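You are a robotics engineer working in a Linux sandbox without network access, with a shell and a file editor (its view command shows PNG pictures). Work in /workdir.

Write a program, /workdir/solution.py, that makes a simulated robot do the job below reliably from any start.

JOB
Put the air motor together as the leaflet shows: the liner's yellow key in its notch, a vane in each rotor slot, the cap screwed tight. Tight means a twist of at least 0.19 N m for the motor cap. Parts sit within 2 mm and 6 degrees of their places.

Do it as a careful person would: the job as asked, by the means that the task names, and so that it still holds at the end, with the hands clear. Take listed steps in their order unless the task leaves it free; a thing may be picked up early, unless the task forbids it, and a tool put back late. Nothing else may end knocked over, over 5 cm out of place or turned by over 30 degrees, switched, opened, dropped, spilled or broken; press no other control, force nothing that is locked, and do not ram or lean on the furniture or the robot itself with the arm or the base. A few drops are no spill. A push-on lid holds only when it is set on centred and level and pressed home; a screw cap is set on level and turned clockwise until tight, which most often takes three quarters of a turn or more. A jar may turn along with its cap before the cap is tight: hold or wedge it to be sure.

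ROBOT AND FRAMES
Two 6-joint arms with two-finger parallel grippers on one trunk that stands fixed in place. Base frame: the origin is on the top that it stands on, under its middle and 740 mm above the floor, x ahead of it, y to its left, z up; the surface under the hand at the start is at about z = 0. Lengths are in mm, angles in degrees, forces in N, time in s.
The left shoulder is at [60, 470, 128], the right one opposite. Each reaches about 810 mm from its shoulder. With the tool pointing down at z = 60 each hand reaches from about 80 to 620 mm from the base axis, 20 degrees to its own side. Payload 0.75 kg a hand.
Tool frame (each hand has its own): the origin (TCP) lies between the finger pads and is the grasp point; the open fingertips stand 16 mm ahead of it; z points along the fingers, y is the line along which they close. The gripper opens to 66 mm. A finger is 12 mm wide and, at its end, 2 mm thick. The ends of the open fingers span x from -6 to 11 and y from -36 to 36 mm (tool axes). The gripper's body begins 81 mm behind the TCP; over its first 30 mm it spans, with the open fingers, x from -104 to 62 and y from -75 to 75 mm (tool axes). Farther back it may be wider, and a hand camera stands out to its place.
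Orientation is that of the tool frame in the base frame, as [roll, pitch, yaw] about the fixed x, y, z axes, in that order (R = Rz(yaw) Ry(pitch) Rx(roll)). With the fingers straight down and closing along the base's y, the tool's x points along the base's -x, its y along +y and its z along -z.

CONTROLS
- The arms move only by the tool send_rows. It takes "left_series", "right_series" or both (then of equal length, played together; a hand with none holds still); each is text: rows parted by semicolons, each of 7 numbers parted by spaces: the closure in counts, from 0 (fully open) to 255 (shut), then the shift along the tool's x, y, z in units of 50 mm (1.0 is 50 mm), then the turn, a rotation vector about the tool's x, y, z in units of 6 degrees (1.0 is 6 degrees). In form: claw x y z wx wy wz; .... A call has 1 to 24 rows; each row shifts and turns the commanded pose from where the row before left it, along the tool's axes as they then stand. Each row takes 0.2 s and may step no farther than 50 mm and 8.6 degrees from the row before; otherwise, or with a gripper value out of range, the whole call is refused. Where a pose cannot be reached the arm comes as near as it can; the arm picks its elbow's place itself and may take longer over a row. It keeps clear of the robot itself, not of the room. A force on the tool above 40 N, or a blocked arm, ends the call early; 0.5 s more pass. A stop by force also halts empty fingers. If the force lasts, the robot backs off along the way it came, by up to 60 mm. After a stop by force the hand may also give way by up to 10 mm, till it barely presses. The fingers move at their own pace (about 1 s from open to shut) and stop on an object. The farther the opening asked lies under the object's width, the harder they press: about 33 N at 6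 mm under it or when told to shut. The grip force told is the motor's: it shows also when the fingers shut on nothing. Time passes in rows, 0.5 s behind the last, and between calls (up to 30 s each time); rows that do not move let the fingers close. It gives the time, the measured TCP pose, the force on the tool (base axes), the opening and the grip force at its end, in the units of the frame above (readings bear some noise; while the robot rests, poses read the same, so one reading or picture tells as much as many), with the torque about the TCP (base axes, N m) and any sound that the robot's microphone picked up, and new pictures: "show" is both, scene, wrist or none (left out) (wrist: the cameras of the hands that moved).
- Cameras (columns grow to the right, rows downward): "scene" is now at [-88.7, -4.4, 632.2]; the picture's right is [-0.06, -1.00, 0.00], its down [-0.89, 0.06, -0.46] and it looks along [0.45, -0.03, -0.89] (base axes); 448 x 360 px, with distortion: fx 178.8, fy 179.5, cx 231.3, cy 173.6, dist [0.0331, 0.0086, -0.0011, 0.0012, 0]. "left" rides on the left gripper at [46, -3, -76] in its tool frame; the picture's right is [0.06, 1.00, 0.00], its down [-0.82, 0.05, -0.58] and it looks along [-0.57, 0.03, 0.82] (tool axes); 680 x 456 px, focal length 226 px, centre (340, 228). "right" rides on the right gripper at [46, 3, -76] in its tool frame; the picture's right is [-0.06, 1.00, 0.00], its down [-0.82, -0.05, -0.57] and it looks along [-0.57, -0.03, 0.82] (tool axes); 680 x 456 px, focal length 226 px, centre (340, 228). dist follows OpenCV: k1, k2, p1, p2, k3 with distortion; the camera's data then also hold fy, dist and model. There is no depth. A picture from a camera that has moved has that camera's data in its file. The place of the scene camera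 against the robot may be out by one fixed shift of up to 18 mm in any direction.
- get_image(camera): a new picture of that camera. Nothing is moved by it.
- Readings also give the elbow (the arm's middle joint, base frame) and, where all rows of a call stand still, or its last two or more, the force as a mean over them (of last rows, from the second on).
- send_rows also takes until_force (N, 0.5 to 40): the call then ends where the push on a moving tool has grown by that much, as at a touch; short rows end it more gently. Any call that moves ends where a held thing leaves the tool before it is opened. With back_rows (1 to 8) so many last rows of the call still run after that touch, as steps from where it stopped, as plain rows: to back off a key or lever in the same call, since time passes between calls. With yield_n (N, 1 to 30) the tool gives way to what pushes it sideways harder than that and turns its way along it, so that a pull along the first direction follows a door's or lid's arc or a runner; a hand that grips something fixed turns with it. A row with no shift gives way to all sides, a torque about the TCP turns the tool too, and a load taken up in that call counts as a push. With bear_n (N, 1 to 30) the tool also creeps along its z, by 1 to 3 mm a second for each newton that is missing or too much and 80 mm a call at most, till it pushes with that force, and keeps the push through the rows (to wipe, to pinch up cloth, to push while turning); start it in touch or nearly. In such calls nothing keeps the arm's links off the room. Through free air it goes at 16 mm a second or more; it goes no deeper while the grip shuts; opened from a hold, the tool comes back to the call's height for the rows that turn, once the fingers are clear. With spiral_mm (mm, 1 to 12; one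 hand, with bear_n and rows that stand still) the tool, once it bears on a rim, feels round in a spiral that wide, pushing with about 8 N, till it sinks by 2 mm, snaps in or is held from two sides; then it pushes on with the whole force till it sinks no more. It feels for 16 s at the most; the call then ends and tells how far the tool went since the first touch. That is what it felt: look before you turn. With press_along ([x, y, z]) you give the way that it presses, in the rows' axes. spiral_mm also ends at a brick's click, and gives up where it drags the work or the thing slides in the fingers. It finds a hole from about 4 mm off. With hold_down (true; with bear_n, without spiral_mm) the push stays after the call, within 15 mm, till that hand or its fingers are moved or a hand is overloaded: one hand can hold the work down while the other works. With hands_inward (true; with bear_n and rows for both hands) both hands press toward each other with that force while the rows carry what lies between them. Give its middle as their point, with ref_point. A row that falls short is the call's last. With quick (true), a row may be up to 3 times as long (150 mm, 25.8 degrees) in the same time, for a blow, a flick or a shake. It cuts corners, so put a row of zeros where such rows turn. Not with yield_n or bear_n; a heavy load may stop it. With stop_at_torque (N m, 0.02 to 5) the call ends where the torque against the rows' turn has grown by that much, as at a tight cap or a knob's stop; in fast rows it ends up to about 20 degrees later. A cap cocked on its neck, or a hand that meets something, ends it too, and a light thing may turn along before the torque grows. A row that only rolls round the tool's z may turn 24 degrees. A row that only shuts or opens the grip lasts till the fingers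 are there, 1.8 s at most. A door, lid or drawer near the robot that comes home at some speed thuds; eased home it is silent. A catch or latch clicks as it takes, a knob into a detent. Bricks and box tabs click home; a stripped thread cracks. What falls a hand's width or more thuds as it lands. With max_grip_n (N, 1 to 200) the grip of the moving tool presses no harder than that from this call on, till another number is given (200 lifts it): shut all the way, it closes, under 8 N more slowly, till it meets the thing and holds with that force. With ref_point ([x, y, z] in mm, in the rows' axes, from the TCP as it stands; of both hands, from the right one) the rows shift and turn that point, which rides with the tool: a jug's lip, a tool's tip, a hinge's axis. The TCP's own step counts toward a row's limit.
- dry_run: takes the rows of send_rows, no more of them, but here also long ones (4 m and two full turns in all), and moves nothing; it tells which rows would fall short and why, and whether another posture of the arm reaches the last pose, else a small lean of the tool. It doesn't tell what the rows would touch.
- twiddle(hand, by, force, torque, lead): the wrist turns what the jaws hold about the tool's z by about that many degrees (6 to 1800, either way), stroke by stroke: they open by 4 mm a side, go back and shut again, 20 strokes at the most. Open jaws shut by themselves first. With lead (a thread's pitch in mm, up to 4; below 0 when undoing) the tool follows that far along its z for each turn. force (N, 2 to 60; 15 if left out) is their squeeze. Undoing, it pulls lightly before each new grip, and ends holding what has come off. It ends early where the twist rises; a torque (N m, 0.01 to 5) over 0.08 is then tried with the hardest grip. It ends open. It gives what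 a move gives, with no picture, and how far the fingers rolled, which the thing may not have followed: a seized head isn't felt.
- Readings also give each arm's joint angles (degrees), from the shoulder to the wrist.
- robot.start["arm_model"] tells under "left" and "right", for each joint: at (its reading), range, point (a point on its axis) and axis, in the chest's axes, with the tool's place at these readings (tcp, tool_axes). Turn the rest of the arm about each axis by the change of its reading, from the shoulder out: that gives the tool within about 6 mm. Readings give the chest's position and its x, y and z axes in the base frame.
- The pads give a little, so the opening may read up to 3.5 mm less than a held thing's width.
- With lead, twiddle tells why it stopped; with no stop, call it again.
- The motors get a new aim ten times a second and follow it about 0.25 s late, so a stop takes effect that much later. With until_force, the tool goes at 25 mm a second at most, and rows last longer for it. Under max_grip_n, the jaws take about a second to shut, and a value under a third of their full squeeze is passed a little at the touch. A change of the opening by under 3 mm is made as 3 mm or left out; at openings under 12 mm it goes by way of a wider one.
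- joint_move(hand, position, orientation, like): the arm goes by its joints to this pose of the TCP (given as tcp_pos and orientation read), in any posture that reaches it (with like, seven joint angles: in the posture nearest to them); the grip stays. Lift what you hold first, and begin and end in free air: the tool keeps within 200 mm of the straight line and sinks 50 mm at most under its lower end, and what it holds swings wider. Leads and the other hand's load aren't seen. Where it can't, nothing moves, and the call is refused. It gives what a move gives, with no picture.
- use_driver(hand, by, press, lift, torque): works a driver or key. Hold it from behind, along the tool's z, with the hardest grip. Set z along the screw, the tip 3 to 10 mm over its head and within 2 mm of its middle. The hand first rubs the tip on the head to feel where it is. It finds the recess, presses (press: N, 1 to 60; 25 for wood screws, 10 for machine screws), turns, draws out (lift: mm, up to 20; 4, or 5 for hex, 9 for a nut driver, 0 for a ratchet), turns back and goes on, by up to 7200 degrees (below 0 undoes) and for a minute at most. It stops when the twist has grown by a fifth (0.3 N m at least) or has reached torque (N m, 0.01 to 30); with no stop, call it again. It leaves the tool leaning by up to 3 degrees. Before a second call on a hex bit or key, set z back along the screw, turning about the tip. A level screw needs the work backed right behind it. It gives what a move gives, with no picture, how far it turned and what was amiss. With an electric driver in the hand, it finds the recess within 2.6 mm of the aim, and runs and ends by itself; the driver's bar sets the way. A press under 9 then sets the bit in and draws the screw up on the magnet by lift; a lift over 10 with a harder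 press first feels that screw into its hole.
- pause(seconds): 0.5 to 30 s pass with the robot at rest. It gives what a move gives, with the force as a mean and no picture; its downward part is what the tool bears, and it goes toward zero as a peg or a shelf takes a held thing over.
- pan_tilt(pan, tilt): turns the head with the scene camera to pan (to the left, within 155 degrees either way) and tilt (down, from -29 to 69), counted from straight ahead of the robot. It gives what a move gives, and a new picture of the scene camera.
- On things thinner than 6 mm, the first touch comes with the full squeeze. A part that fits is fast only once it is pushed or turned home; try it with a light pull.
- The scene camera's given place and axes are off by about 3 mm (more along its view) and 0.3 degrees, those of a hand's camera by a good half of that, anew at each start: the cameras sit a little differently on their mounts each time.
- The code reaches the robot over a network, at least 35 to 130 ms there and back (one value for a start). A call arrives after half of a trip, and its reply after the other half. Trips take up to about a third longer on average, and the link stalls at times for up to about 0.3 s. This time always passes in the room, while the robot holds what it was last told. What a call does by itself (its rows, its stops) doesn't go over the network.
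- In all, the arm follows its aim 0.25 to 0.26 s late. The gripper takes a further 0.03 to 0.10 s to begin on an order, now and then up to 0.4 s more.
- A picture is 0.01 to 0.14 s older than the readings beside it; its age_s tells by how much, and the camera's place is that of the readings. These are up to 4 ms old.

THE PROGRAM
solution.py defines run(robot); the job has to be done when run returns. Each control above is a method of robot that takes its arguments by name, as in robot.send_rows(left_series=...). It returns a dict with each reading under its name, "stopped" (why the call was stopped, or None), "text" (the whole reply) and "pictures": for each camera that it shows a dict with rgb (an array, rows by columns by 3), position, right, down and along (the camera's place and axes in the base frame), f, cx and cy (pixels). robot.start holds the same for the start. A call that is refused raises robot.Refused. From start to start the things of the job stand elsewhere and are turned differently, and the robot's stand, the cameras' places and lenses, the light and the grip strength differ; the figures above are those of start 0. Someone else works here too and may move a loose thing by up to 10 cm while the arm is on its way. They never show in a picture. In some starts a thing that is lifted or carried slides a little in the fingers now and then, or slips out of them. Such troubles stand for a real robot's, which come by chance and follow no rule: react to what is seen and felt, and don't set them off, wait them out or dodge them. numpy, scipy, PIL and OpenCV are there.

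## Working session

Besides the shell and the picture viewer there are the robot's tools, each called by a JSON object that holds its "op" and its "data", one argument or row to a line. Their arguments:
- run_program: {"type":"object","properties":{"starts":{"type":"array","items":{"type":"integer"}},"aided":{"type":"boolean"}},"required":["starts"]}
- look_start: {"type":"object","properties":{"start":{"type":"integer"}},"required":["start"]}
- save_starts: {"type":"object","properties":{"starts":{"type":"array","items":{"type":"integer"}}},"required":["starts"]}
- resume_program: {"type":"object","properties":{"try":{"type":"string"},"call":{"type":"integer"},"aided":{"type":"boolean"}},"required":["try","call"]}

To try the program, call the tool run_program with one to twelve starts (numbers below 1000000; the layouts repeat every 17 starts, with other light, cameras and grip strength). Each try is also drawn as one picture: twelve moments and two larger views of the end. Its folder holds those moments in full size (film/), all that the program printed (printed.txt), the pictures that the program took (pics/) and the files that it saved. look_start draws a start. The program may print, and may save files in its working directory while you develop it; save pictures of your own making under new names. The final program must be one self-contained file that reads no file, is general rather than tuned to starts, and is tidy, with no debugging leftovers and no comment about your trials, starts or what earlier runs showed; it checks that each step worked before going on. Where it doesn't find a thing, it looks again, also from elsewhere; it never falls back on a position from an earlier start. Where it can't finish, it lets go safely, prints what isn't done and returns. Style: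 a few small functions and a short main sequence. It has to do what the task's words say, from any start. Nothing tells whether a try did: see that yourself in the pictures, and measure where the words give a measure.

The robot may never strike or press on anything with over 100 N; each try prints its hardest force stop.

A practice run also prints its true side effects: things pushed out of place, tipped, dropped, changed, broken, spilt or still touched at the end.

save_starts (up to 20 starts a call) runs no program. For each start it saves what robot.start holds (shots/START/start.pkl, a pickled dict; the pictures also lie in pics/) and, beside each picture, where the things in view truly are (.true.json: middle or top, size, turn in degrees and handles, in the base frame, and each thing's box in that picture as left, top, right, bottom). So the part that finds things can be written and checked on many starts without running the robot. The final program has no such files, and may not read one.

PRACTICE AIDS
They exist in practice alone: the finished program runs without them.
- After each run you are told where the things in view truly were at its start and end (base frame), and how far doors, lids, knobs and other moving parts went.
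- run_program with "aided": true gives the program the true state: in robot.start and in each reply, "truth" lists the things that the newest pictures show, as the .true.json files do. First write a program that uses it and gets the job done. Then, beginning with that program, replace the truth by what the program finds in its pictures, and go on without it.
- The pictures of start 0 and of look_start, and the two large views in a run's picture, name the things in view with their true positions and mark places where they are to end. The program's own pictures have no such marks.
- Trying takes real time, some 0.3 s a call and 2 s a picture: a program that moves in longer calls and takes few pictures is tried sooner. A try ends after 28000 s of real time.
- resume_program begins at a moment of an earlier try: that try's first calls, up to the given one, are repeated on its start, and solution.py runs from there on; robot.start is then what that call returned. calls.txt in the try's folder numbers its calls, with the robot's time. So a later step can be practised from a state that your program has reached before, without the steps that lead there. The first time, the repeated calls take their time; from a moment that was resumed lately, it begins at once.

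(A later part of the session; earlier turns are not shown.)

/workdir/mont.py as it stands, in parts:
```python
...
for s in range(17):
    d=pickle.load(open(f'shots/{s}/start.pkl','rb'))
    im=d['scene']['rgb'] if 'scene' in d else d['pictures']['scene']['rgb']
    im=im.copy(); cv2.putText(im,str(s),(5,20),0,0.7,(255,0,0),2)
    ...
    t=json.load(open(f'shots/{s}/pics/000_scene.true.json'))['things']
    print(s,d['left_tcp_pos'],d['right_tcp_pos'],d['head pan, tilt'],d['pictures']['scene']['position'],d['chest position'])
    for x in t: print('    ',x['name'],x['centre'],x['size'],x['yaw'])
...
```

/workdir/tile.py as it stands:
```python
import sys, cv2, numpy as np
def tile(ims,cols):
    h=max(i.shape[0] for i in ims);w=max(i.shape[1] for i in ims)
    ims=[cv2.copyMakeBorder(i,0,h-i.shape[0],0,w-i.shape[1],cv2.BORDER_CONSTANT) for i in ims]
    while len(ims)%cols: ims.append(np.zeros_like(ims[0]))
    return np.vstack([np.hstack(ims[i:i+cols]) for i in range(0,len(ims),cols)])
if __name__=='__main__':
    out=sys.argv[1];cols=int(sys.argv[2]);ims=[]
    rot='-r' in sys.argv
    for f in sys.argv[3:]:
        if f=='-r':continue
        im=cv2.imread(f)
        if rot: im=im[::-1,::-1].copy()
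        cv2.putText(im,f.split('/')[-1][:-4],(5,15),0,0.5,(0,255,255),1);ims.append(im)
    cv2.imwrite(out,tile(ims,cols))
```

```bash
cd /workdir; P=runs/004_start0/pics; cut -c1-100 runs/004_start0/printed.txt | head -27; ls $P/*png | tr '\n' ' '; F=($(ls $P/*_right.png | tail -n +2)); python3 tile.py view/a.png 2 -r ${F[@]:0:4};  python3 tile.py view/b.png 2 -r ${F[@]:4:6};  python3 tile.py view/c.png 2 -r $(ls $P/*_left.png | tail -n +2)
```

```text
left go [300. 330. 250.] err [ 1.2 -3.3 -2.4] [0.1 0.6 0.1] F [5.3, -3.4, 3.6] None 1.8 [30.6, -14.4
right go [610.72  20.14 272.57] err [-156.62  -77.34  -17.97] [ -4.72  25.35 -10.48] F [-0.4, 0.5, 0
right go [624.01  24.98 258.43] err [-159.81  -76.58  -39.03] [ -6.09  26.04 -10.53] F [10.9, 14.1, 
right go [610.72 -79.86 272.57] err [-168.82  -72.34  -14.67] [ -5.45  26.   -10.6 ] F [9.7, 9.0, 5.
right go [624.01 -75.02 258.43] err [-178.01  -76.38  -13.23] [ -5.12  25.56 -10.25] F [6.9, 6.8, 4.
right go [ 610.72 -169.86  272.57] err [-182.02  -70.44   -4.07] [ -4.94  25.91 -10.53] F [8.3, 5.8,
right go [ 624.01 -165.02  258.43] err [-191.31  -76.38   -3.23] [ -4.6   25.59 -10.38] F [4.8, 4.5,
right go [536.32 120.14 152.57] err [-180.22  -69.54   15.33] [ -4.49  24.89 -10.53] F [-6.4, -13.2,
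right go [549.61 124.98 138.43] err [-188.91  -69.98   10.77] [ -4.62  24.65 -10.19] F [2.7, 4.9, 3.
right go [ 330. -100.  220.] err [-164.   -17.2  109.4] [ -5.09  24.58 -10.48] F [4.5, 10.3, 6.6] No
right go [359.38 -42.   146.55] err [-190.38  -33.    113.25] [ -3.9   24.25 -10.47] F [0.8, -0.4, 4
right go [359.38 -42.   116.55] err [-200.58  -30.1   104.05] [ -5.49  24.75 -10.75] F [3.6, 8.3, 2.
right go [326.63 -42.   158.51] err [-182.93  -24.5   115.49] [ -4.65  25.03 -10.64] F [-1.0, -6.5, 
right go [326.63 -42.   128.51] err [-193.73  -21.4   110.69] [ -5.95  24.51 -10.98] F [2.0, 13.7, 3
right go [319.53 -60.47 153.57] err [-188.53  -20.63  116.53] [ -5.48  24.38 -11.06] F [-0.1, 9.2, 3
right go [319.53 -60.47 123.57] err [-199.23  -22.43  120.33] [ -5.63  24.42 -11.02] F [0.7, 8.7, 3.
right go [338.   -68.13 153.57] err [-190.4   -25.07  113.23] [ -4.89  24.28 -10.83] F [1.6, 6.4, 1.
right go [338.   -68.13 123.57] err [-200.8   -26.67  114.03] [ -5.46  24.72 -10.91] F [4.3, 7.4, 1.
right go [338.   -20.62 146.55] err [-185.5   -30.88  114.15] [ -3.8   24.51 -10.59] F [-3.3, -8.7, 
right go [338.   -20.62 116.55] err [-196.    -27.18  105.25] [ -5.96  24.97 -10.97] F [5.0, 11.8, 2
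right go [356.47 -60.47 153.57] err [-188.37  -28.33  100.53] [ -5.37  24.65 -10.96] F [5.8, 7.2, 0.
right go [356.47 -60.47 123.57] err [-201.07  -30.23  105.73] [ -5.22  24.87 -10.88] F [7.0, 6.2, -0
right go [307.43 -94.96 139.76] err [-197.03  -24.24  133.24] [ -4.15  24.77 -10.41] F [1.1, -4.6, -
right go [307.43 -94.96 109.76] err [-208.83  -23.94  141.44] [ -3.53  24.62 -10.93] F [0.0, -1.3, 4
right go [ 300. -200.  200.] err [-188.5  -17.9  143.8] [ -3.55  24.01 -10.57] F [-2.9, -4.1, -6.6] 
right go [ 414.   -119.8   123.03] err [-219.6   -42.     95.67] [ -5.1   24.83 -10.19] F [2.2, 4.0,
right go [ 414.   -119.8    73.03] err [-239.7   -43.3    98.97] [ -4.74  24.99 -10.45] F [4.6, 3.7,
runs/004_start0/pics/000_left.png runs/004_start0/pics/000_right.png runs/004_start0/pics/000_scene.png runs/004_start0/pics/003_right.png runs/004_start0/pics/006_right.png runs/004_start0/pics/008_right.png runs/004_start0/pics/011_right.png runs/004_start0/pics/015_right.png runs/004_start0/pics/017_right.png runs/004_start0/pics/020_right.png runs/004_start0/pics/022_right.png runs/004_start0/pics/025_right.png runs/004_start0/pics/027_right.png runs/004_start0/pics/030_right.png runs/004_start0/pics/034_right.png runs/004_start0/pics/037_right.png runs/004_start0/pics/041_right.png runs/004_start0/pics/046_left.png runs/004_start0/pics/050_left.png runs/004_start0/pics/054_left.png runs/004_start0/pics/057_left.png 
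```

View /workdir/view/a.png

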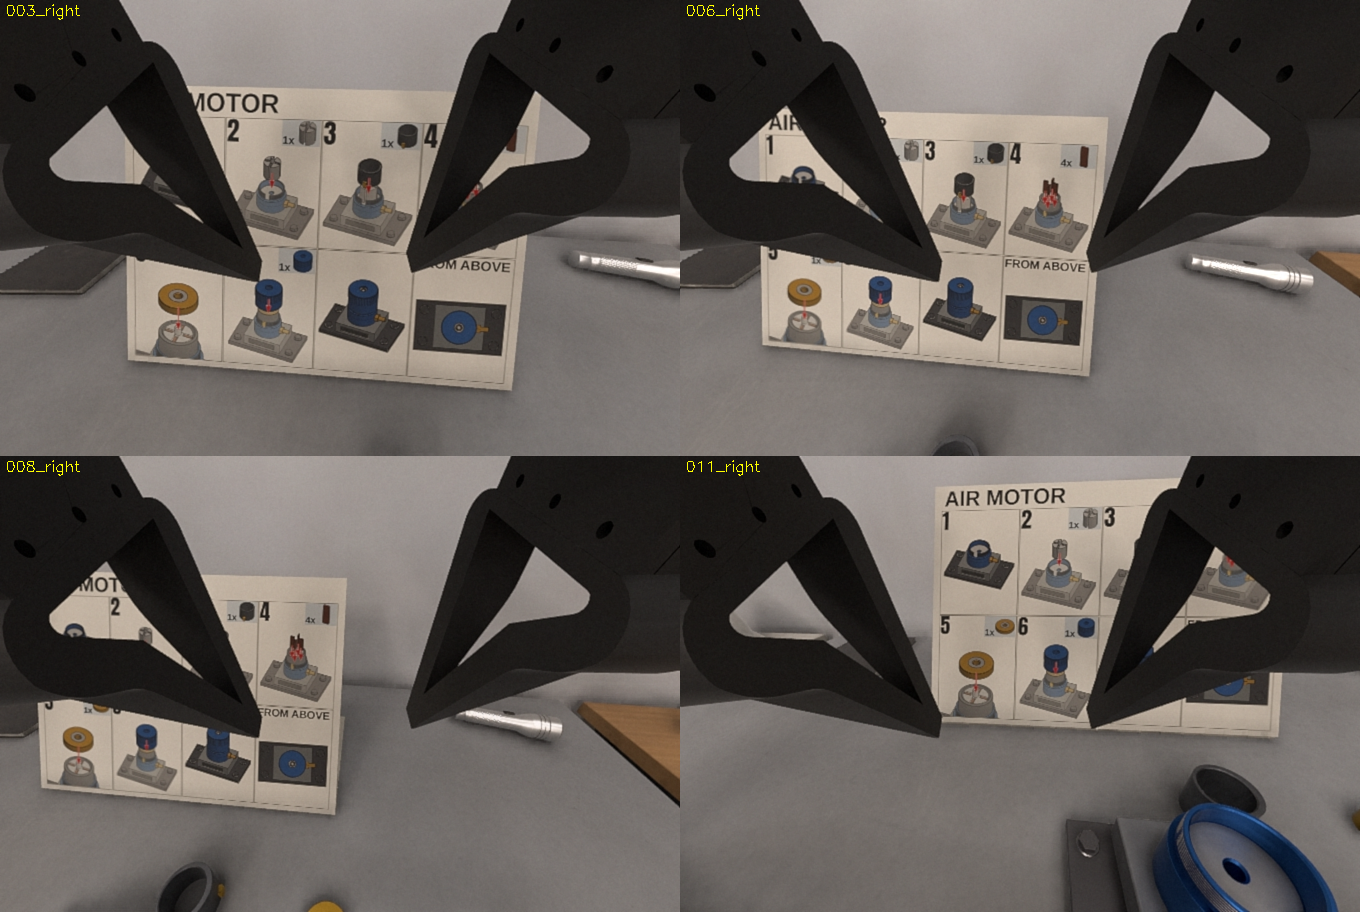

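View /workdir/view/b.png

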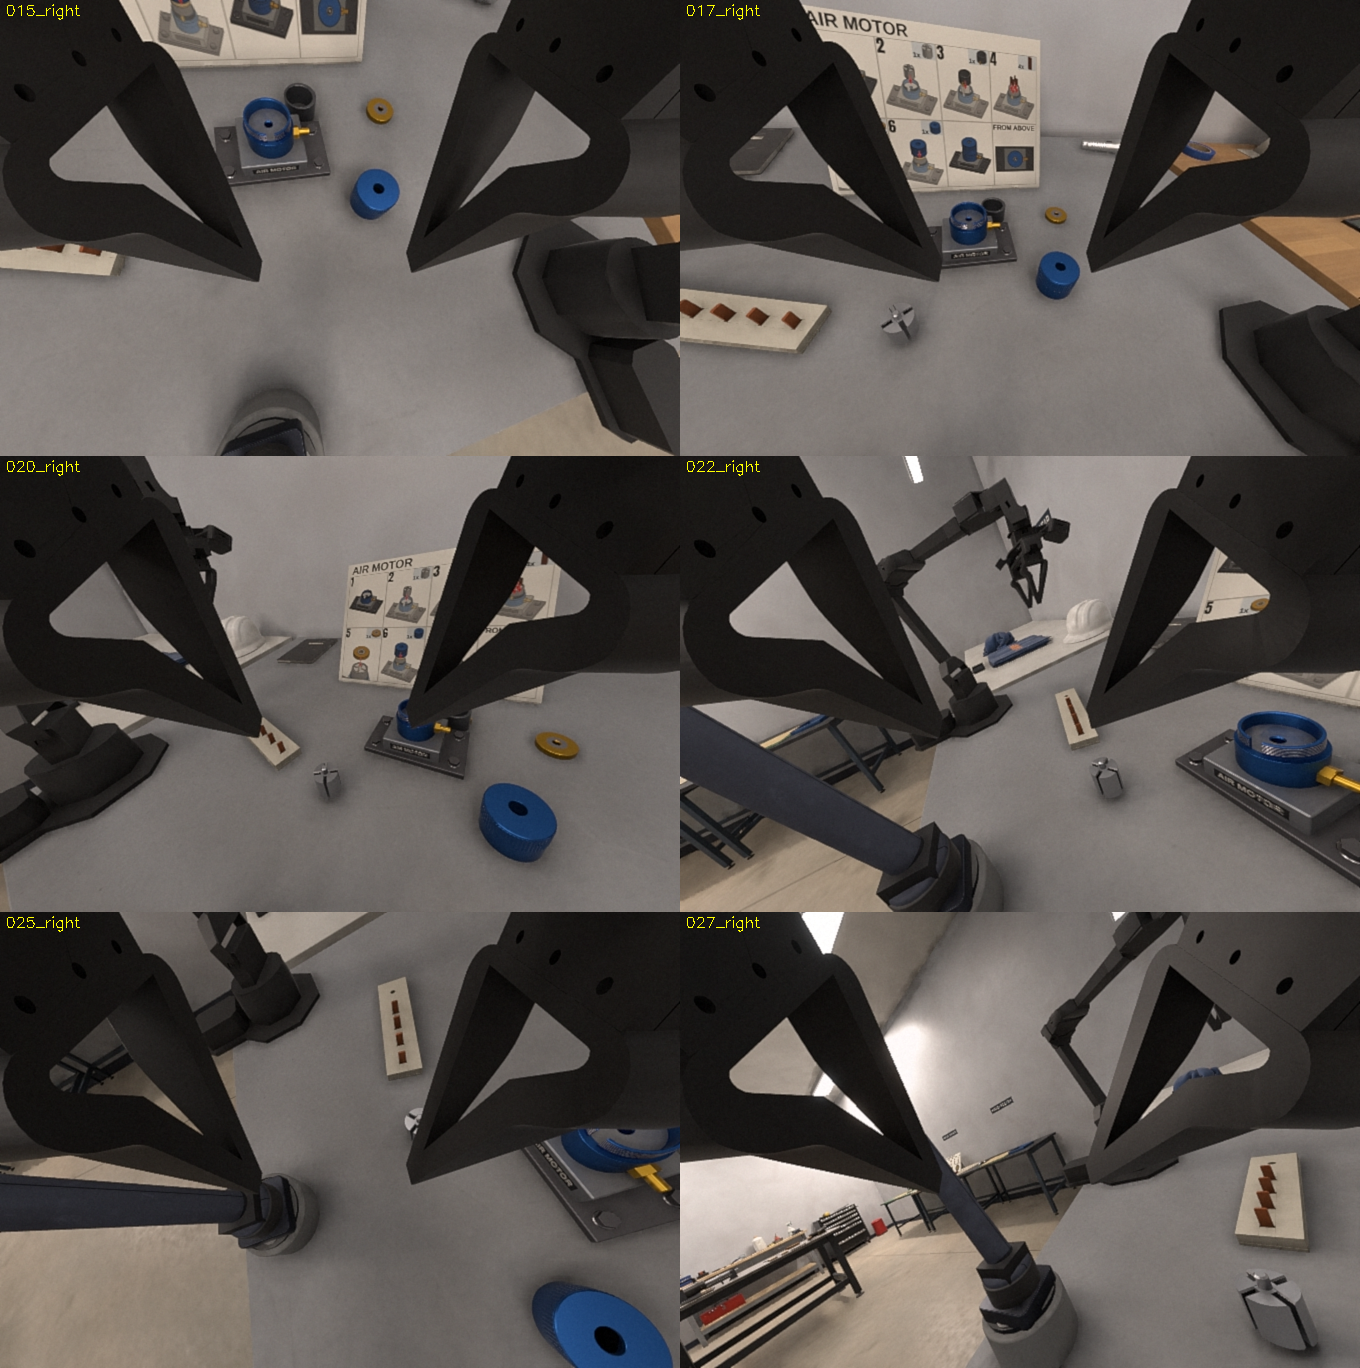

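View /workdir/view/c.png

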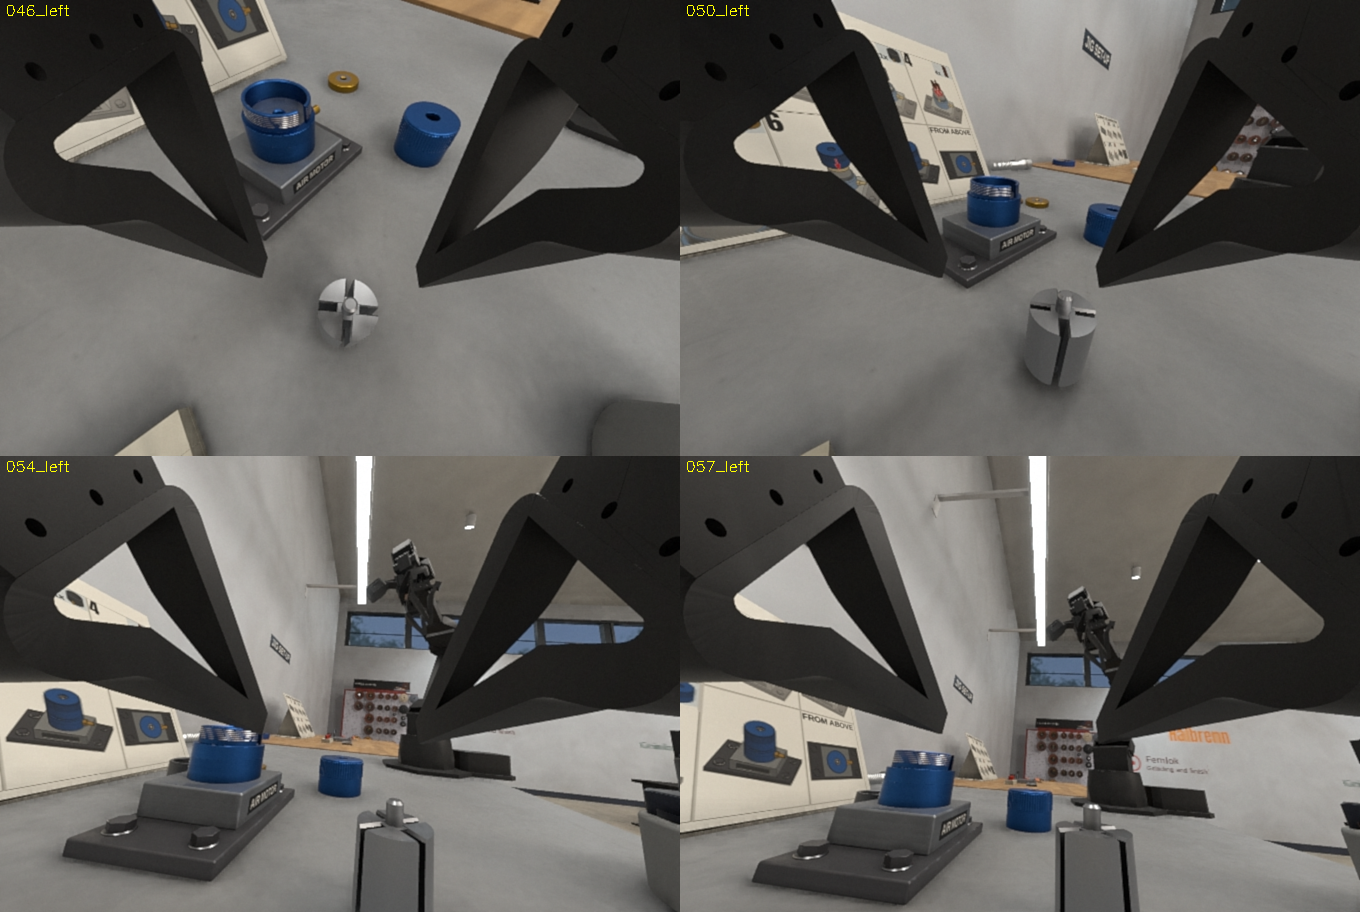

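```bash
cd /workdir; cat > hs.py <<'E'
import pickle, json, numpy as np, cv2
from tile import tile
np.set_printoptions(precision=0, suppress=True, linewidth=200)
def rays(p,uv):
    K=np.array([[p['f'],0,p['cx']],[0,p.get('fy',p['f']),p['cy']],[0,0,1]])
    n=cv2.undistortPoints(np.array(uv,float).reshape(-1,1,2),K,np.array(p.get('dist',[0]*5),float)).reshape(-1,2)
    return n[:,:1]*p['right']+n[:,1:]*p['down']+p['along']
def onplane(p,uv,z):
    d=rays(p,uv); return p['position']+d*((z-p['position'][2])/d[:,2:])
def proj(p,X):
    K=np.array([[p['f'],0,p['cx']],[0,p.get('fy',p['f']),p['cy']],[0,0,1]])
    c=(np.atleast_2d(X)-p['position'])@np.array([p['right'],p['down'],p['along']]).T
    return cv2.projectPoints(c,np.zeros(3),np.zeros(3),K,np.array(p.get('dist',[0]*5),float))[0].reshape(-1,2)
if __name__=='__main__':
  px={0:(236,142),1:(702,170),2:(1119,153),3:(228,491),4:(682,545),5:(1083,518),6:(226,912),7:(662,852),8:(1119,912),9:(236,173),10:(694,144),11:(1119,162),12:(243,556),13:(702,538),14:(1125,522),15:(214,888),16:(679,889)}
  ims=[]
  for s in range(17):
    d=pickle.load(open(f'shots/{s}/start.pkl','rb'));p=d['pictures']['scene']
    u,v=px[s];H=onplane(p,[(u%448,v%360)],75)[0]
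    T={}
    for c in ('scene','left','right'):
        for x in json.load(open(f'shots/{s}/pics/000_{c}.true.json'))['things']: T[x['name']]=x
    D=lambda q:'%3d/%3d'%(np.hypot(q[0]-60,q[1]-470),np.hypot(q[0]-60,q[1]+470))
    print(s,H[:2],'H',D(H),*[n.split()[-1]+' '+D(T[n]['centre'])+'(%d)'%np.hypot(*(np.array(T[n]['centre'][:2])-H[:2])) for n in ('slotted rotor','cylinder liner','vane block','brass end plate','motor cap')], 'leaf', T.get('leaflet',{}).get('centre'))
    gx,gy=np.meshgrid(np.arange(-330,330,2.),np.arange(520,-20,-2.))
    uv=proj(p,np.c_[gy.ravel(),-gx.ravel(),np.full(gx.size,20.)]).reshape(*gx.shape,2).astype(np.float32)
    im=cv2.remap(p['rgb'],uv[...,0],uv[...,1],cv2.INTER_CUBIC)[...,::-1].copy();cv2.putText(im,str(s),(5,20),0,0.7,(0,0,255),2);ims.append(im)
  cv2.imwrite('view/a.png',tile(ims,5))
E
python3 hs.py
```

```text
0 [330. -49.] H 584/500 rotor 458/529(146) liner 672/510(99) block 309/732(290) plate 782/419(198) cap 672/351(148) leaf [602.0, -15.0, 133.0]
1 [325.  48.] H 497/582 rotor 282/679(232) liner 586/450(132) block 295/746(212) plate 698/397(223) cap 639/554(143) leaf [654.0, 153.0, 133.0]
2 [273.   1.] H 515/516 rotor 628/584(172) liner 753/224(293) block 487/682(175) plate 816/363(301) cap 626/408(121) leaf [635.0, -113.0, 133.0]
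3 [274.  -5.] H 520/511 rotor 210/764(311) liner 571/616(152) block 308/746(251) plate 753/459(238) cap 819/143(369) leaf [635.0, 95.0, 133.0]
4 [180. -94.] H 576/394 rotor 513/496(106) liner 754/333(194) block 398/639(245) plate 597/531(199) cap 545/395(97) leaf [538.0, 8.0, 133.0]
5 [179.  52.] H 434/535 rotor 314/746(216) liner 842/174(413) block 268/716(183) plate 553/416(122) cap 368/573(157) leaf None
6 [274. -42.] H 554/478 rotor 399/581(155) liner 460/575(104) block 334/751(284) plate 670/301(180) cap 766/222(259) leaf [503.0, -124.0, 133.0]
7 [326. -52.] H 585/495 rotor 422/775(287) liner 720/439(134) block 359/651(226) plate 855/274(298) cap 558/466(61) leaf [623.0, -127.0, 133.0]
8 [134.   1.] H 474/476 rotor 304/683(208) liner 630/311(166) block 213/731(261) plate 632/352(161) cap 744/299(278) leaf None
9 [238.  -1.] H 503/502 rotor 472/478(106) liner 327/668(183) block 335/781(279) plate 831/207(344) cap 616/325(204) leaf [607.0, 57.0, 133.0]
10 [220.   4.] H 492/500 rotor 453/640(155) liner 455/497(83) block 219/730(275) plate 536/549(112) cap 706/240(261) leaf None
11 [225.  50.] H 451/545 rotor 349/594(143) liner 570/518(136) block 322/719(174) plate 709/330(262) cap 564/414(131) leaf [559.0, 25.0, 133.0]
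12 [228.  -1.] H 499/498 rotor 316/832(333) liner 437/509(117) block 216/770(295) plate 714/234(266) cap 787/343(287) leaf None
13 [327.  49.] H 498/584 rotor 376/595(159) liner 497/699(123) block 338/734(179) plate 707/443(217) cap 642/595(157) leaf [631.0, 16.0, 133.0]
14 [234.  53.] H 451/551 rotor 404/755(215) liner 542/401(181) block 249/701(207) plate 714/321(271) cap 580/496(134) leaf [552.0, 117.0, 133.0]
15 [231. -95.] H 590/412 rotor 490/581(169) liner 728/279(146) block 317/633(274) plate 720/360(135) cap 1001/175(422) leaf [504.0, -205.0, 133.0]
16 [289. -93.] H 607/441 rotor 600/543(111) liner 730/329(133) block 410/683(254) plate 545/419(123) cap 852/266(256) leaf [559.0, -133.0, 133.0]
```

View /workdir/view/a.png

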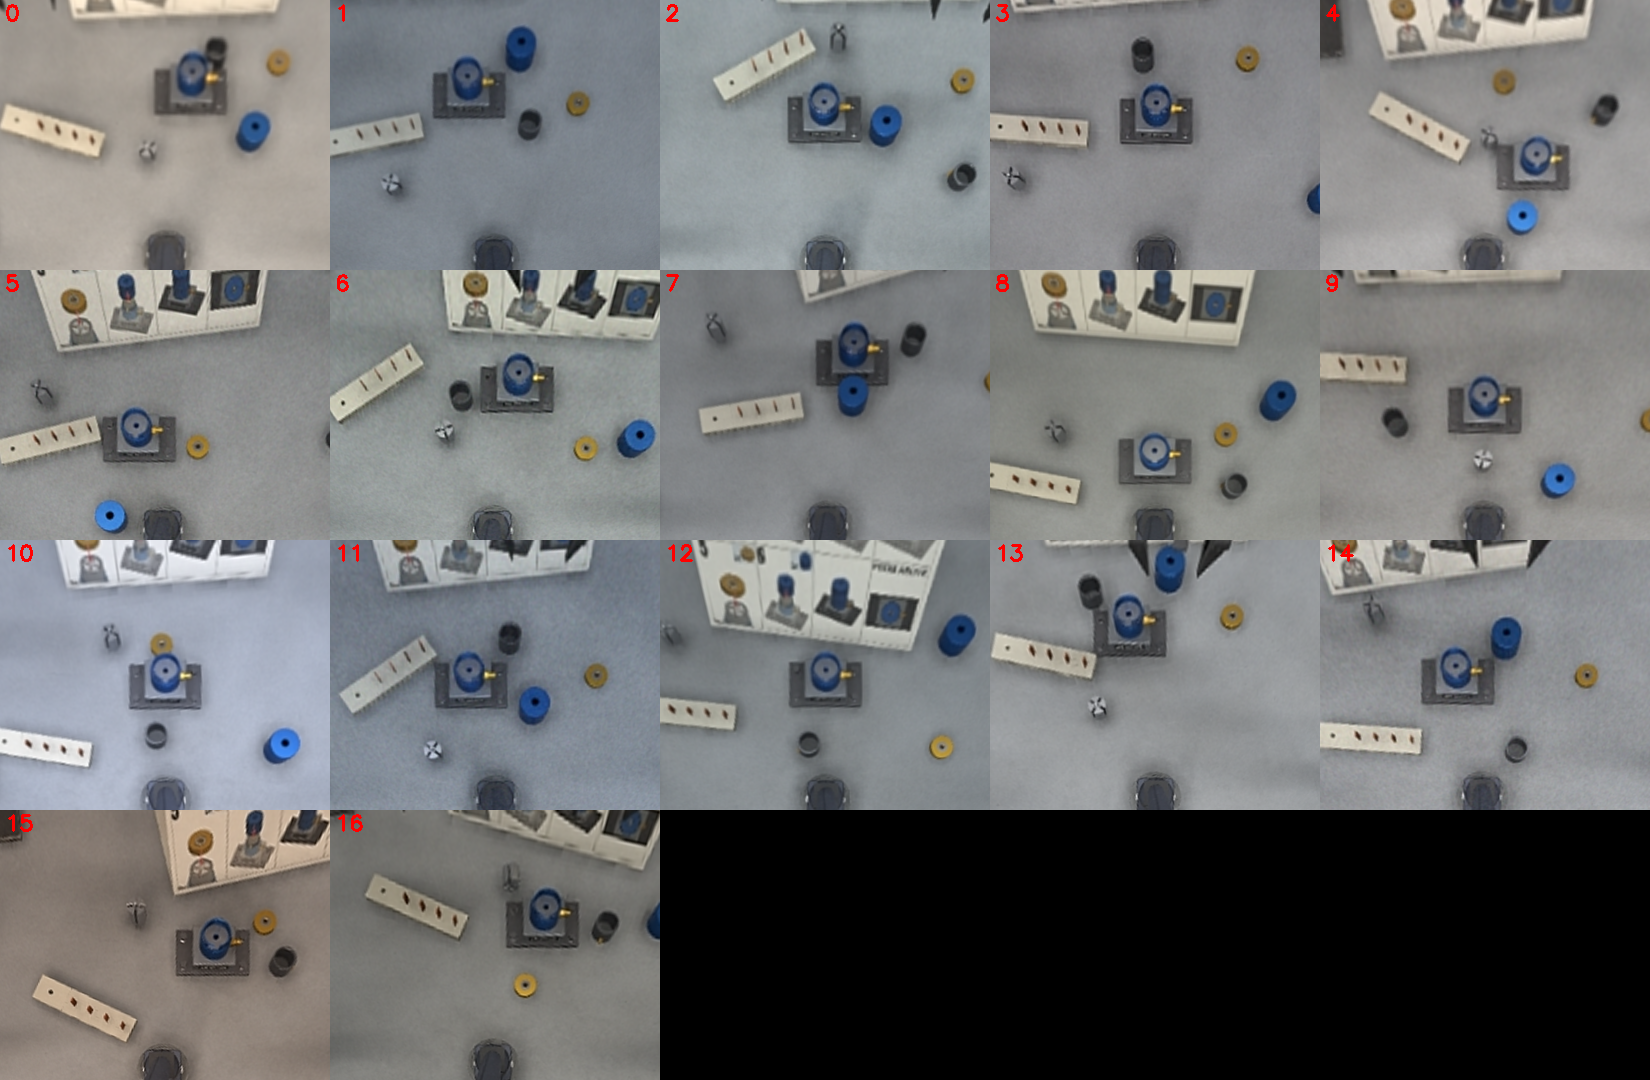

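```bash
cd /workdir; cat > lib1.py <<'E'
import numpy as np, cv2, pickle
from scipy.spatial.transform import Rotation as Rot
np.set_printoptions(precision=2, suppress=True, linewidth=200)
J=[0,1,3,4,5,6]
def T_(R,p):
    T=np.eye(4);T[:3,:3]=R;T[:3,3]=p;return T
def rotv(v): return cv2.Rodrigues(np.asarray(v,float))[0]
def logR(R): return Rot.from_matrix(R).as_rotvec()
def pose(r,h): return T_(Rot.from_euler('xyz',r[h+'_orientation'],degrees=True).as_matrix(),r[h+'_tcp_pos'])
def down(yaw=0,pitch=0):
    return rotv([0,0,np.radians(yaw)])@rotv([0,-np.radians(pitch),0])@np.diag([-1.,1,-1])
class Kin:
    def __init__(s,start,h):
        m=start['arm_model'][h]
        s.at=np.radians(m['at'])[J];s.lim=np.radians(m['range'])[J]
        s.pt=np.array(m['point'])[J]+[0,0,128];s.ax=np.array(m['axis'])[J];s.ax/=np.linalg.norm(s.ax,axis=1)[:,None]
        s.T0=T_(Rot.from_matrix(np.array(m['tool_axes']).T).as_matrix(),np.array(m['tcp'])+[0,0,128])
    def fk(s,q,jac=False):
        T=np.eye(4);A=[];P=[]
        for a,p,d in zip(s.ax,s.pt,q-s.at):
            A.append(T[:3,:3]@a);P.append(T[:3,:3]@p+T[:3,3])
            R=rotv(a*d);T=T@T_(R,p-R@p)
        T=T@s.T0
        if jac: return T,np.r_[np.cross(A,T[:3,3]-np.array(P)).T,np.array(A).T]
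        return T
    def ik(s,T,q):
        q=np.array(q,float);W=np.array([1,1,1,200,200,200.])
        for _ in range(40):
            C,Jm=s.fk(q,True)
            e=np.r_[T[:3,3]-C[:3,3],logR(T[:3,:3]@C[:3,:3].T)]*W
            if np.abs(e).max()<1e-3: return q if np.all((q>s.lim[:,0]+.03)&(q<s.lim[:,1]-.03)) else None
            Jm=Jm*W[:,None]
            d=np.linalg.solve(Jm.T@Jm+np.eye(6),Jm.T@e);q+=d*min(1,0.4/np.abs(d).max())
        return None
class Arm(Kin):
    def __init__(s,robot,h):
        Kin.__init__(s,robot.start,h)
        s.robot=robot;s.h=h;s.r=robot.start;s.claw=0;s.C=pose(s.r,h);s.qc=s.q();s.log=[]
    def T(s): return pose(s.r,s.h)
    def q(s):
        q0=np.radians(s.r[s.h+'_joint angles'])[J];q=s.ik(s.T(),q0)
        return q0 if q is None else q
    def play(s,Ts,**k):
        rw=[]
        for T in Ts:
            D=np.linalg.inv(s.C)@T;s.C=T
            rw.append('%d %.5f %.5f %.5f %.5f %.5f %.5f'%(s.claw,*D[:3,3]/50,*np.degrees(logR(D[:3,:3]))/6))
        for i in range(0,len(rw),24):
            s.r=s.robot.send_rows(**{s.h+'_series':';'.join(rw[i:i+24])},**k)
        s.log.append(dict(C=s.C,qc=s.qc,r={a:b for a,b in s.r.items() if a!='text'}))
        return s.r
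    def goq(s,q,hold=0,**k):
        n=1
        while True:
            Ts=[s.fk(s.qc+(q-s.qc)*(i+1)/n) for i in range(n)]
            Ds=[np.linalg.inv(a)@b for a,b in zip([s.C]+Ts,Ts)]
            if all(np.linalg.norm(D[:3,3])<35 and np.linalg.norm(logR(D[:3,:3]))<0.14 for D in Ds): break
            n+=1
        s.qc=q
        return s.play(Ts+Ts[-1:]*hold,**k)
    def go(s,p,R,step=30,hold=0,**k):
        p0,R0=s.C[:3,3],s.C[:3,:3];rv=logR(R0.T@R);p=np.array(p,float)
        n=max(1,int(np.ceil(max(np.linalg.norm(p-p0)/step,np.linalg.norm(rv)/0.14))))
        Ts=[T_(R0@rotv(rv*(i+1)/n),p0+(p-p0)*(i+1)/n) for i in range(n)]
        q=s.qc
        for T in Ts:
            q=s.ik(T,q)
            if q is None or q[2]<0.25: print('unreachable',p);return None
        s.qc=q
        return s.play(Ts+Ts[-1:]*hold,**k)
    def anchor(s,p,R):
        q=s.ik(T_(R,p),s.qc);like=np.zeros(7);like[J]=np.degrees(q)
        s.r=s.robot.joint_move(hand=s.h,position=[float(x) for x in p],orientation=[float(x) for x in Rot.from_matrix(R).as_euler('xyz',degrees=True)],like=[float(x) for x in like])
        s.C=T_(R,p);s.qc=q
        return s.r
    def show(s,tag=''):
        print(tag,'t',s.r['clock'],'lag',np.degrees(s.qc-s.q()),'dp',s.T()[:3,3]-s.C[:3,3],'F',s.r[s.h+'_force'],s.r[s.h+'_torque'],s.r['stopped'] or '')
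def campose(target,yaw,pitch,dist,row=90,col=340):
    R=down(yaw,pitch)
    ray=np.array([-0.57,0,0.82])+np.array([-0.82,0,-0.57])*(row-228)/226+np.array([0,1,0])*(col-340)/226; ray/=np.linalg.norm(ray)
    return np.array(target)-R@(np.array([46,0,-76])+ray*dist),R
E
cat lib1.py > solution.py; cat >> solution.py <<'E'
def run(robot):
    L=Arm(robot,'left')
    L.anchor([270,60,150],down(-50,15));L.show('anchor');print(L.r['text'][:60])
    L.goq(L.qc,hold=3);L.show('hold')
    L.anchor([270,60,147],down(-50,15));L.show('anchor')
    L.anchor([270,60,180],down(-50,15));L.show('anchor')
    L.anchor([270,60,150],down(-50,15));L.show('anchor')
    q0=L.qc.copy();qr=L.q()
    for j in range(6):
        print('joint',j)
        for a in [2,2.1,2.2,2.3,2.5,2.7,2,1.5,1,0.5,0,-0.5,-1,-1.1,-1.2,-1.3,-2,0,1,1.1,1.2,0]:
            q=q0.copy();q[j]+=np.radians(a)
            L.goq(q)
            print('%5.2f'%a,np.degrees(L.q()-q0),L.r['left_force'],L.r['left_torque'])
    pickle.dump(L.log,open('log.pkl','wb'))
E
```

```text
(no output)
```

{"op": "run_program", "data": {
  "starts": [3]
}}

```text
start 3: the program ran to its end; ended at 117 s after 137 calls; force stops 0; side effects: none; picture: runs/005_start3/film.png
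truly, at the start (base frame, mm): slotted rotor middle [165.0, 287.0, 27.0], turned -98.0 degrees; rotor vane middle [274.0, 266.0, 21.0], turned -4.0 degrees; rotor vane middle [271.0, 230.0, 21.0], turned -4.0 degrees; rotor vane middle [268.0, 194.0, 21.0], turned -4.0 degrees; cylinder liner middle [423.0, 28.0, 17.0], turned 101.0 degrees; brass end plate middle [424.0, -190.0, 5.0], turned 179.0 degrees; motor cap middle [132.0, -346.0, 22.0], turned 150.0 degrees; vane block middle [272.0, 246.0, 8.0], turned -94.0 degrees; torch middle [665.0, -470.0, 22.0], turned -105.0 degrees; leaflet middle [635.0, 95.0, 133.0], turned -86.0 degrees; notebook middle [625.0, 480.0, 7.0], turned -84.0 degrees
truly, at the end (base frame, mm): slotted rotor middle [165.0, 287.0, 27.0], turned -98.0 degrees; rotor vane middle [274.0, 266.0, 21.0], turned -4.0 degrees; rotor vane middle [271.0, 230.0, 21.0], turned -4.0 degrees; rotor vane middle [268.0, 194.0, 21.0], turned -4.0 degrees; cylinder liner middle [423.0, 28.0, 17.0], turned 101.0 degrees; brass end plate middle [424.0, -190.0, 5.0], turned 179.0 degrees; motor cap middle [132.0, -346.0, 22.0], turned 150.0 degrees; vane block middle [272.0, 246.0, 8.0], turned -94.0 degrees; torch middle [665.0, -470.0, 22.0], turned -105.0 degrees; leaflet middle [635.0, 95.0, 133.0], turned -86.0 degrees
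1, 0.0]
-1.10 [ 0.03  1.    0.5   0.05 -0.68 -0.19] [-0.8, 1.4, -1.0] [0.12, 0.06, -0.03]
-1.20 [ 0.04  1.01  0.46  0.04 -0.66 -0.18] [-0.4, 2.0, -0.5] [0.09, 0.06, -0.02]
-1.30 [ 0.02  1.    0.45  0.05 -1.37 -0.2 ] [2.0, -5.0, 1.8] [0.19, 0.09, 0.01]
-2.00 [-0.01  1.02  0.41  0.1  -1.99 -0.26] [1.6, -3.1, 1.8] [0.21, 0.1, -0.02]
 0.00 [ 0.09  1.08  0.39 -0.12 -0.4   0.33] [0.6, -2.0, 0.3] [-0.17, -0.13, -0.04]
 1.00 [0.1  1.03 0.43 0.02 0.82 0.37] [0.2, -1.7, -0.4] [-0.2, -0.07, -0.03]
 1.10 [0.09 1.04 0.39 0.05 0.94 0.34] [-0.2, -0.6, -0.6] [-0.17, -0.04, -0.01]
 1.20 [0.09 1.05 0.41 0.05 0.92 0.34] [1.9, -3.9, 0.7] [-0.12, -0.05, -0.01]
 0.00 [ 0.09  1.01  0.47  0.06  0.26 -0.05] [1.1, -2.4, 1.5] [0.22, 0.06, 0.01]
joint 5
 2.00 [0.12 0.98 0.46 0.09 0.09 1.72] [1.8, -3.5, 1.1] [0.23, 0.07, 0.03]
 2.10 [ 0.12  0.93  0.55  0.05 -0.05  1.74] [1.2, -3.4, 1.7] [0.22, 0.09, -0.02]
 2.20 [ 0.12  0.93  0.55  0.05 -0.05  1.74] [0.2, -2.9, 1.1] [0.21, 0.09, -0.01]
 2.30 [0.08 0.97 0.5  0.24 0.02 1.9 ] [0.3, -2.9, 1.7] [0.17, 0.0, -0.08]
 2.50 [0.03 0.96 0.51 0.25 0.01 1.85] [0.6, -2.4, 2.0] [0.23, 0.06, 0.03]
 2.70 [ 0.03  0.95  0.53  0.28 -0.01  2.13] [-0.3, 0.8, -0.5] [0.01, 0.0, -0.05]
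 2.00 [ 0.03  1.01  0.44 -0.1   0.03  2.4 ] [-1.6, 1.9, -1.0] [-0.06, -0.03, 0.04]
 1.50 [0.01 0.97 0.48 0.06 0.09 1.82] [-2.9, 4.3, -2.1] [-0.17, -0.16, 0.02]
 1.00 [ 0.06  1.01  0.46  0.03 -0.13  1.3 ] [-0.9, 0.3, -1.5] [-0.17, -0.11, 0.0]
 0.50 [ 0.04  1.    0.47 -0.1   0.01  1.14] [0.9, 1.5, 0.3] [-0.09, 0.0, 0.0]
 0.00 [0.03 0.97 0.49 0.08 0.08 0.08] [-0.9, 3.7, -1.8] [-0.19, -0.12, -0.03]
-0.50 [ 0.01  1.01  0.4  -0.06  0.15 -0.17] [0.1, 3.2, -1.5] [-0.22, -0.02, 0.01]
-1.00 [ 0.08  0.99  0.44  0.07  0.2  -1.03] [-2.5, 3.1, -2.5] [-0.18, -0.15, -0.04]
-1.10 [ 0.08  0.98  0.41  0.07  0.24 -1.04] [-1.3, 2.6, -1.2] [-0.17, -0.11, -0.02]
-1.20 [ 0.08  1.    0.36  0.07  0.26 -1.04] [-1.4, 3.1, -1.8] [-0.15, -0.08, -0.02]
-1.30 [ 0.08  0.99  0.35  0.07  0.28 -1.05] [-1.4, 3.4, -2.0] [-0.19, -0.15, 0.01]
-2.00 [ 0.05  0.97  0.37 -0.09  0.22 -1.29] [0.4, 1.1, -0.3] [-0.06, 0.05, 0.04]
 0.00 [ 0.04  0.97  0.36 -0.06  0.23 -0.15] [1.9, -2.4, 0.3] [0.13, 0.05, 0.0]
 1.00 [ 0.04  0.96  0.37 -0.04  0.23  1.01] [1.4, -2.2, 0.7] [0.16, 0.07, -0.01]
 1.10 [ 0.05  0.96  0.39 -0.04  0.21  1.03] [0.6, -2.4, 0.3] [0.14, 0.03, -0.01]
 1.20 [ 0.05  0.96  0.39 -0.04  0.21  1.03] [0.6, -2.1, 1.2] [0.1, 0.05, -0.01]
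 0.00 [ 0.01  0.99  0.36  0.11  0.18 -0.06] [0.0, 1.3, -0.8] [-0.06, 0.04, -0.02]
```

```bash
cd /workdir; head -76 runs/005_start3/printed.txt | cut -c1-150; ls runs/005_start3
```

```text
anchor t 1.6 lag [ 0.14 -0.2   0.13 -0.   -0.55 -0.26] dp [ 0.5  1.6 -1.3] F [0.8, -1.0, 4.0] [0.16, 0.14, 0.03] 
clock: 1.6
left_tcp_pos: [270.5, 61.6, 148.7]
left_orientati
hold t 3.1 lag [ 0.14 -0.22  0.06 -0.06 -0.45 -0.04] dp [ 0.4  1.5 -1.8] F [0.8, 0.4, 2.6] [0.19, 0.1, 0.04] 
anchor t 3.9 lag [ 0.11 -0.32  0.3  -0.02 -0.49 -0.08] dp [ 0.7  0.6 -1.2] F [0.3, -1.6, 4.4] [0.2, 0.16, 0.03] 
anchor t 4.8 lag [ 0.05 -1.52 -0.72  0.22  0.01 -0.36] dp [  0.2   2.1 -16.4] F [-0.9, 4.1, -4.4] [-0.18, -0.11, 0.0] 
anchor t 5.8 lag [ 0.03 -0.46  0.37  0.05 -0.55 -0.1 ] dp [ 0.4  0.2 -1.9] F [1.4, -2.5, 4.2] [0.13, 0.13, 0.04] 
joint 0
 2.00 [ 1.83  0.5  -0.14 -0.16  0.3   0.13] [0.9, -1.7, 3.3] [0.2, 0.11, 0.05]
 2.10 [ 2.01  0.49 -0.09 -0.18  0.27  0.22] [0.0, 1.7, 2.4] [0.0, 0.07, 0.0]
 2.20 [ 2.13  0.5  -0.12  0.01  0.34 -0.05] [-0.2, 1.3, 2.4] [0.01, -0.05, 0.02]
 2.30 [ 2.16  0.49 -0.05  0.05  0.27 -0.23] [-0.3, 0.2, 3.0] [0.06, 0.03, -0.01]
 2.50 [ 2.26  0.57 -0.14  0.16  0.36 -0.18] [-0.2, 1.9, 1.3] [-0.09, -0.04, -0.02]
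 2.70 [ 2.56  0.62 -0.15 -0.08  0.38  0.03] [1.7, -2.2, 2.4] [0.09, 0.12, 0.01]
 2.00 [ 2.15  0.51  0.2  -0.04 -0.08  0.02] [1.2, -2.2, 2.7] [0.22, 0.11, 0.04]
 1.50 [ 1.55  0.53  0.24  0.13  0.23 -0.26] [-2.4, 6.9, -2.0] [-0.17, -0.13, 0.01]
 1.00 [ 1.15  0.58  0.11  0.21  0.29 -0.2 ] [-0.5, -1.2, 1.6] [0.21, 0.11, 0.04]
 0.50 [ 0.57  0.58  0.17  0.2   0.13 -0.27] [-0.6, -0.6, 1.7] [0.2, 0.06, 0.03]
 0.00 [ 0.12  0.58  0.21  0.18 -0.   -0.31] [-0.4, 0.5, 0.7] [-0.04, -0.03, -0.02]
-0.50 [-0.28  0.57  0.2  -0.05  0.17 -0.01] [0.1, -2.7, 1.8] [0.18, 0.09, 0.0]
-1.00 [-0.74  0.59  0.19 -0.04  0.16 -0.07] [-0.2, -1.4, 1.8] [0.18, 0.03, 0.02]
-1.10 [-0.93  0.59  0.25 -0.04  0.1  -0.06] [-0.8, -0.4, 1.1] [0.14, 0.07, -0.04]
-1.20 [-0.97  0.59  0.29 -0.06  0.07  0.01] [0.5, -3.1, 3.1] [0.18, 0.07, -0.03]
-1.30 [-1.08  0.57  0.31 -0.06  0.06  0.01] [1.5, -3.8, 3.8] [0.2, 0.05, 0.03]
-2.00 [-1.78  0.56  0.4   0.05 -0.04 -0.04] [-0.4, -1.6, 1.8] [0.15, 0.07, -0.05]
 0.00 [-0.22  0.54  0.44  0.06 -0.07 -0.08] [1.4, -2.2, 2.4] [0.15, 0.04, 0.02]
 1.00 [ 0.73  0.58  0.44  0.02 -0.1   0.08] [2.3, -1.3, 1.9] [0.19, 0.09, 0.02]
 1.10 [0.96 0.61 0.37 0.04 0.05 0.1 ] [1.1, -0.9, 1.3] [0.14, 0.06, 0.01]
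 1.20 [0.99 0.6  0.4  0.03 0.03 0.13] [-0.7, -1.8, 0.5] [0.14, 0.01, 0.02]
 0.00 [0.31 0.65 0.34 0.05 0.03 0.05] [0.9, -1.3, 2.2] [0.16, 0.06, -0.03]
joint 1
 2.00 [ 0.17  2.3   0.49  0.11 -0.03 -0.01] [-4.6, 7.2, -2.4] [-0.18, -0.07, -0.01]
 2.10 [ 0.16  2.38  0.45  0.15  0.02 -0.04] [-2.0, 4.3, 0.0] [-0.07, -0.02, 0.01]
 2.20 [ 0.14  2.43  0.36  0.15  0.06 -0.07] [-0.4, -0.3, 1.9] [0.16, 0.09, 0.0]
 2.30 [ 0.14  2.44  0.37  0.15  0.04 -0.07] [-0.6, 0.7, 2.4] [0.13, 0.1, 0.02]
 2.50 [ 0.06  2.76  0.39  0.14  0.01 -0.12] [-4.2, 6.0, -0.7] [-0.18, -0.1, 0.01]
 2.70 [ 0.05  2.9   0.35  0.14  0.22 -0.22] [-2.1, 3.6, 1.3] [0.09, 0.01, 0.03]
 2.00 [ 0.02  2.89  0.36  0.18  0.31 -0.27] [-1.8, 2.3, -2.0] [-0.19, -0.1, -0.02]
 1.50 [ 0.06  2.93  0.28  0.03  0.29 -0.16] [0.8, -1.3, 0.2] [0.25, 0.07, 0.01]
 1.00 [ 0.01  2.91  0.3   0.18  0.26 -0.38] [1.0, 0.1, -3.8] [-0.17, -0.12, -0.04]
 0.50 [ 0.05  2.82  0.29  0.    0.19 -0.26] [3.0, -6.5, -1.5] [0.15, 0.14, 0.03]
 0.00 [-0.01  2.15  0.36  0.09  0.15 -0.  ] [3.8, -6.9, -1.8] [0.05, 0.06, -0.03]
-0.50 [ 0.04  1.99  0.24 -0.08  0.27  0.11] [1.3, -3.2, -3.3] [-0.22, -0.05, 0.01]
-1.00 [ 0.03  1.31  0.38 -0.05  0.18  0.15] [2.5, -5.3, -1.7] [0.03, -0.05, 0.01]
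-1.10 [ 0.03  1.31  0.32 -0.05  0.24  0.16] [2.0, -3.5, -3.1] [-0.19, -0.08, -0.04]
-1.20 [ 0.03  1.22  0.24 -0.01  0.51  0.12] [1.6, -4.7, -1.6] [0.11, 0.02, -0.01]
-1.30 [ 0.04  0.99  0.23 -0.09  0.15  0.16] [3.8, -8.1, 0.0] [0.19, 0.05, 0.01]
-2.00 [ 0.05  0.33  0.22 -0.06  0.19  0.2 ] [2.0, -6.5, -0.3] [0.11, 0.0, 0.0]
 0.00 [ 0.1   0.29  0.29 -0.22  0.09  0.33] [-0.3, 2.5, 0.6] [-0.08, 0.05, 0.03]
 1.00 [ 0.15  0.94  0.28 -0.17  0.07  0.39] [-1.1, 1.1, 1.8] [0.06, 0.05, -0.02]
 1.10 [ 0.14  1.31  0.32 -0.13  0.16  0.39] [-1.7, 3.5, -0.4] [-0.04, 0.0, 0.0]
 1.20 [ 0.14  1.32  0.36 -0.14  0.11  0.39] [-2.1, 1.7, 2.0] [0.15, 0.05, 0.01]
 0.00 [0.13 1.39 0.29 0.14 0.25 0.26] [-0.8, 0.3, -2.5] [-0.18, -0.15, -0.03]
joint 2
 2.00 [0.09 1.33 1.7  0.1  0.26 0.21] [2.5, -7.5, 1.8] [-0.03, -0.03, -0.01]
 2.10 [0.1  1.35 1.98 0.08 0.27 0.25] [2.8, -8.0, 2.1] [0.24, 0.06, 0.02]
 2.20 [ 0.08  1.34  2.3   0.07 -0.03  0.26] [3.1, -8.1, 2.0] [0.24, 0.06, 0.02]
 2.30 [0.01 1.31 2.44 0.17 0.14 0.14] [0.2, 0.2, -0.4] [-0.18, -0.11, -0.04]
 2.50 [0.   1.3  2.47 0.17 0.11 0.13] [3.0, -5.3, 1.9] [0.11, 0.03, -0.02]
 2.70 [0.03 1.33 2.83 0.14 0.05 0.2 ] [3.4, -6.7, 2.2] [0.23, 0.09, 0.04]
 2.00 [0.03 1.31 2.82 0.08 0.19 0.12] [-1.4, 3.3, -3.2] [0.04, -0.01, -0.03]
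 1.50 [ 0.05  1.32  2.51  0.02 -0.02  0.25] [0.2, 0.9, -1.9] [0.19, 0.12, 0.03]
 1.00 [ 0.06  1.23  1.96 -0.04  0.02  0.26] [-2.1, 5.2, -4.0] [-0.18, -0.1, -0.03]
 0.50 [ 0.06  1.25  1.49  0.15  0.12 -0.04] [-0.9, 2.3, -2.8] [0.14, 0.02, -0.02]
 0.00 [ 0.04  1.26  1.15  0.12 -0.07 -0.07] [-1.6, 3.9, -2.9] [0.11, 0.11, 0.03]
-0.50 [ 0.03  1.31  0.6   0.02  0.04 -0.05] [-2.0, 3.1, -3.9] [0.18, 0.14, 0.01]
-1.00 [ 0.07  1.24  0.   -0.1   0.02  0.1 ] [-1.7, 3.4, -2.3] [0.11, 0.13, 0.0]
-1.10 [ 0.05  1.21 -0.09 -0.01  0.02  0.03] [-2.5, 4.7, -4.5] [-0.07, -0.07, 0.0]
-1.20 [ 0.03  1.29 -0.37 -0.03  0.12  0.01] [-1.9, 4.0, -2.6] [-0.02, -0.05, -0.03]
-1.30 [ 0.03  1.2  -0.5   0.02  0.12 -0.03] [-2.7, 5.8, -4.6] [-0.19, -0.1, -0.03]
-2.00 [ 0.01  1.24 -1.28  0.28  0.18 -0.12] [-3.2, 5.3, -3.9] [-0.04, -0.07, -0.01]
 0.00 [-0.08  1.24 -0.21  0.24  0.05 -0.22] [2.4, -5.3, 1.7] [-0.05, -0.07, 0.0]
 1.00 [-0.05  1.2   0.74  0.17  0.08 -0.2 ] [2.8, -5.2, 1.1] [-0.16, -0.1, 0.0]
 1.10 [-0.06  1.24  0.96  0.15  0.14 -0.19] [3.0, -6.6, 2.6] [0.08, 0.02, 0.0]
 1.20 [-0.07  1.26  1.23  0.23  0.14 -0.22] [2.5, -5.6, 3.0] [0.22, 0.09, 0.04]
calls.txt
film
film.png
log.pkl
pics
printed.txt
solution.py
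```

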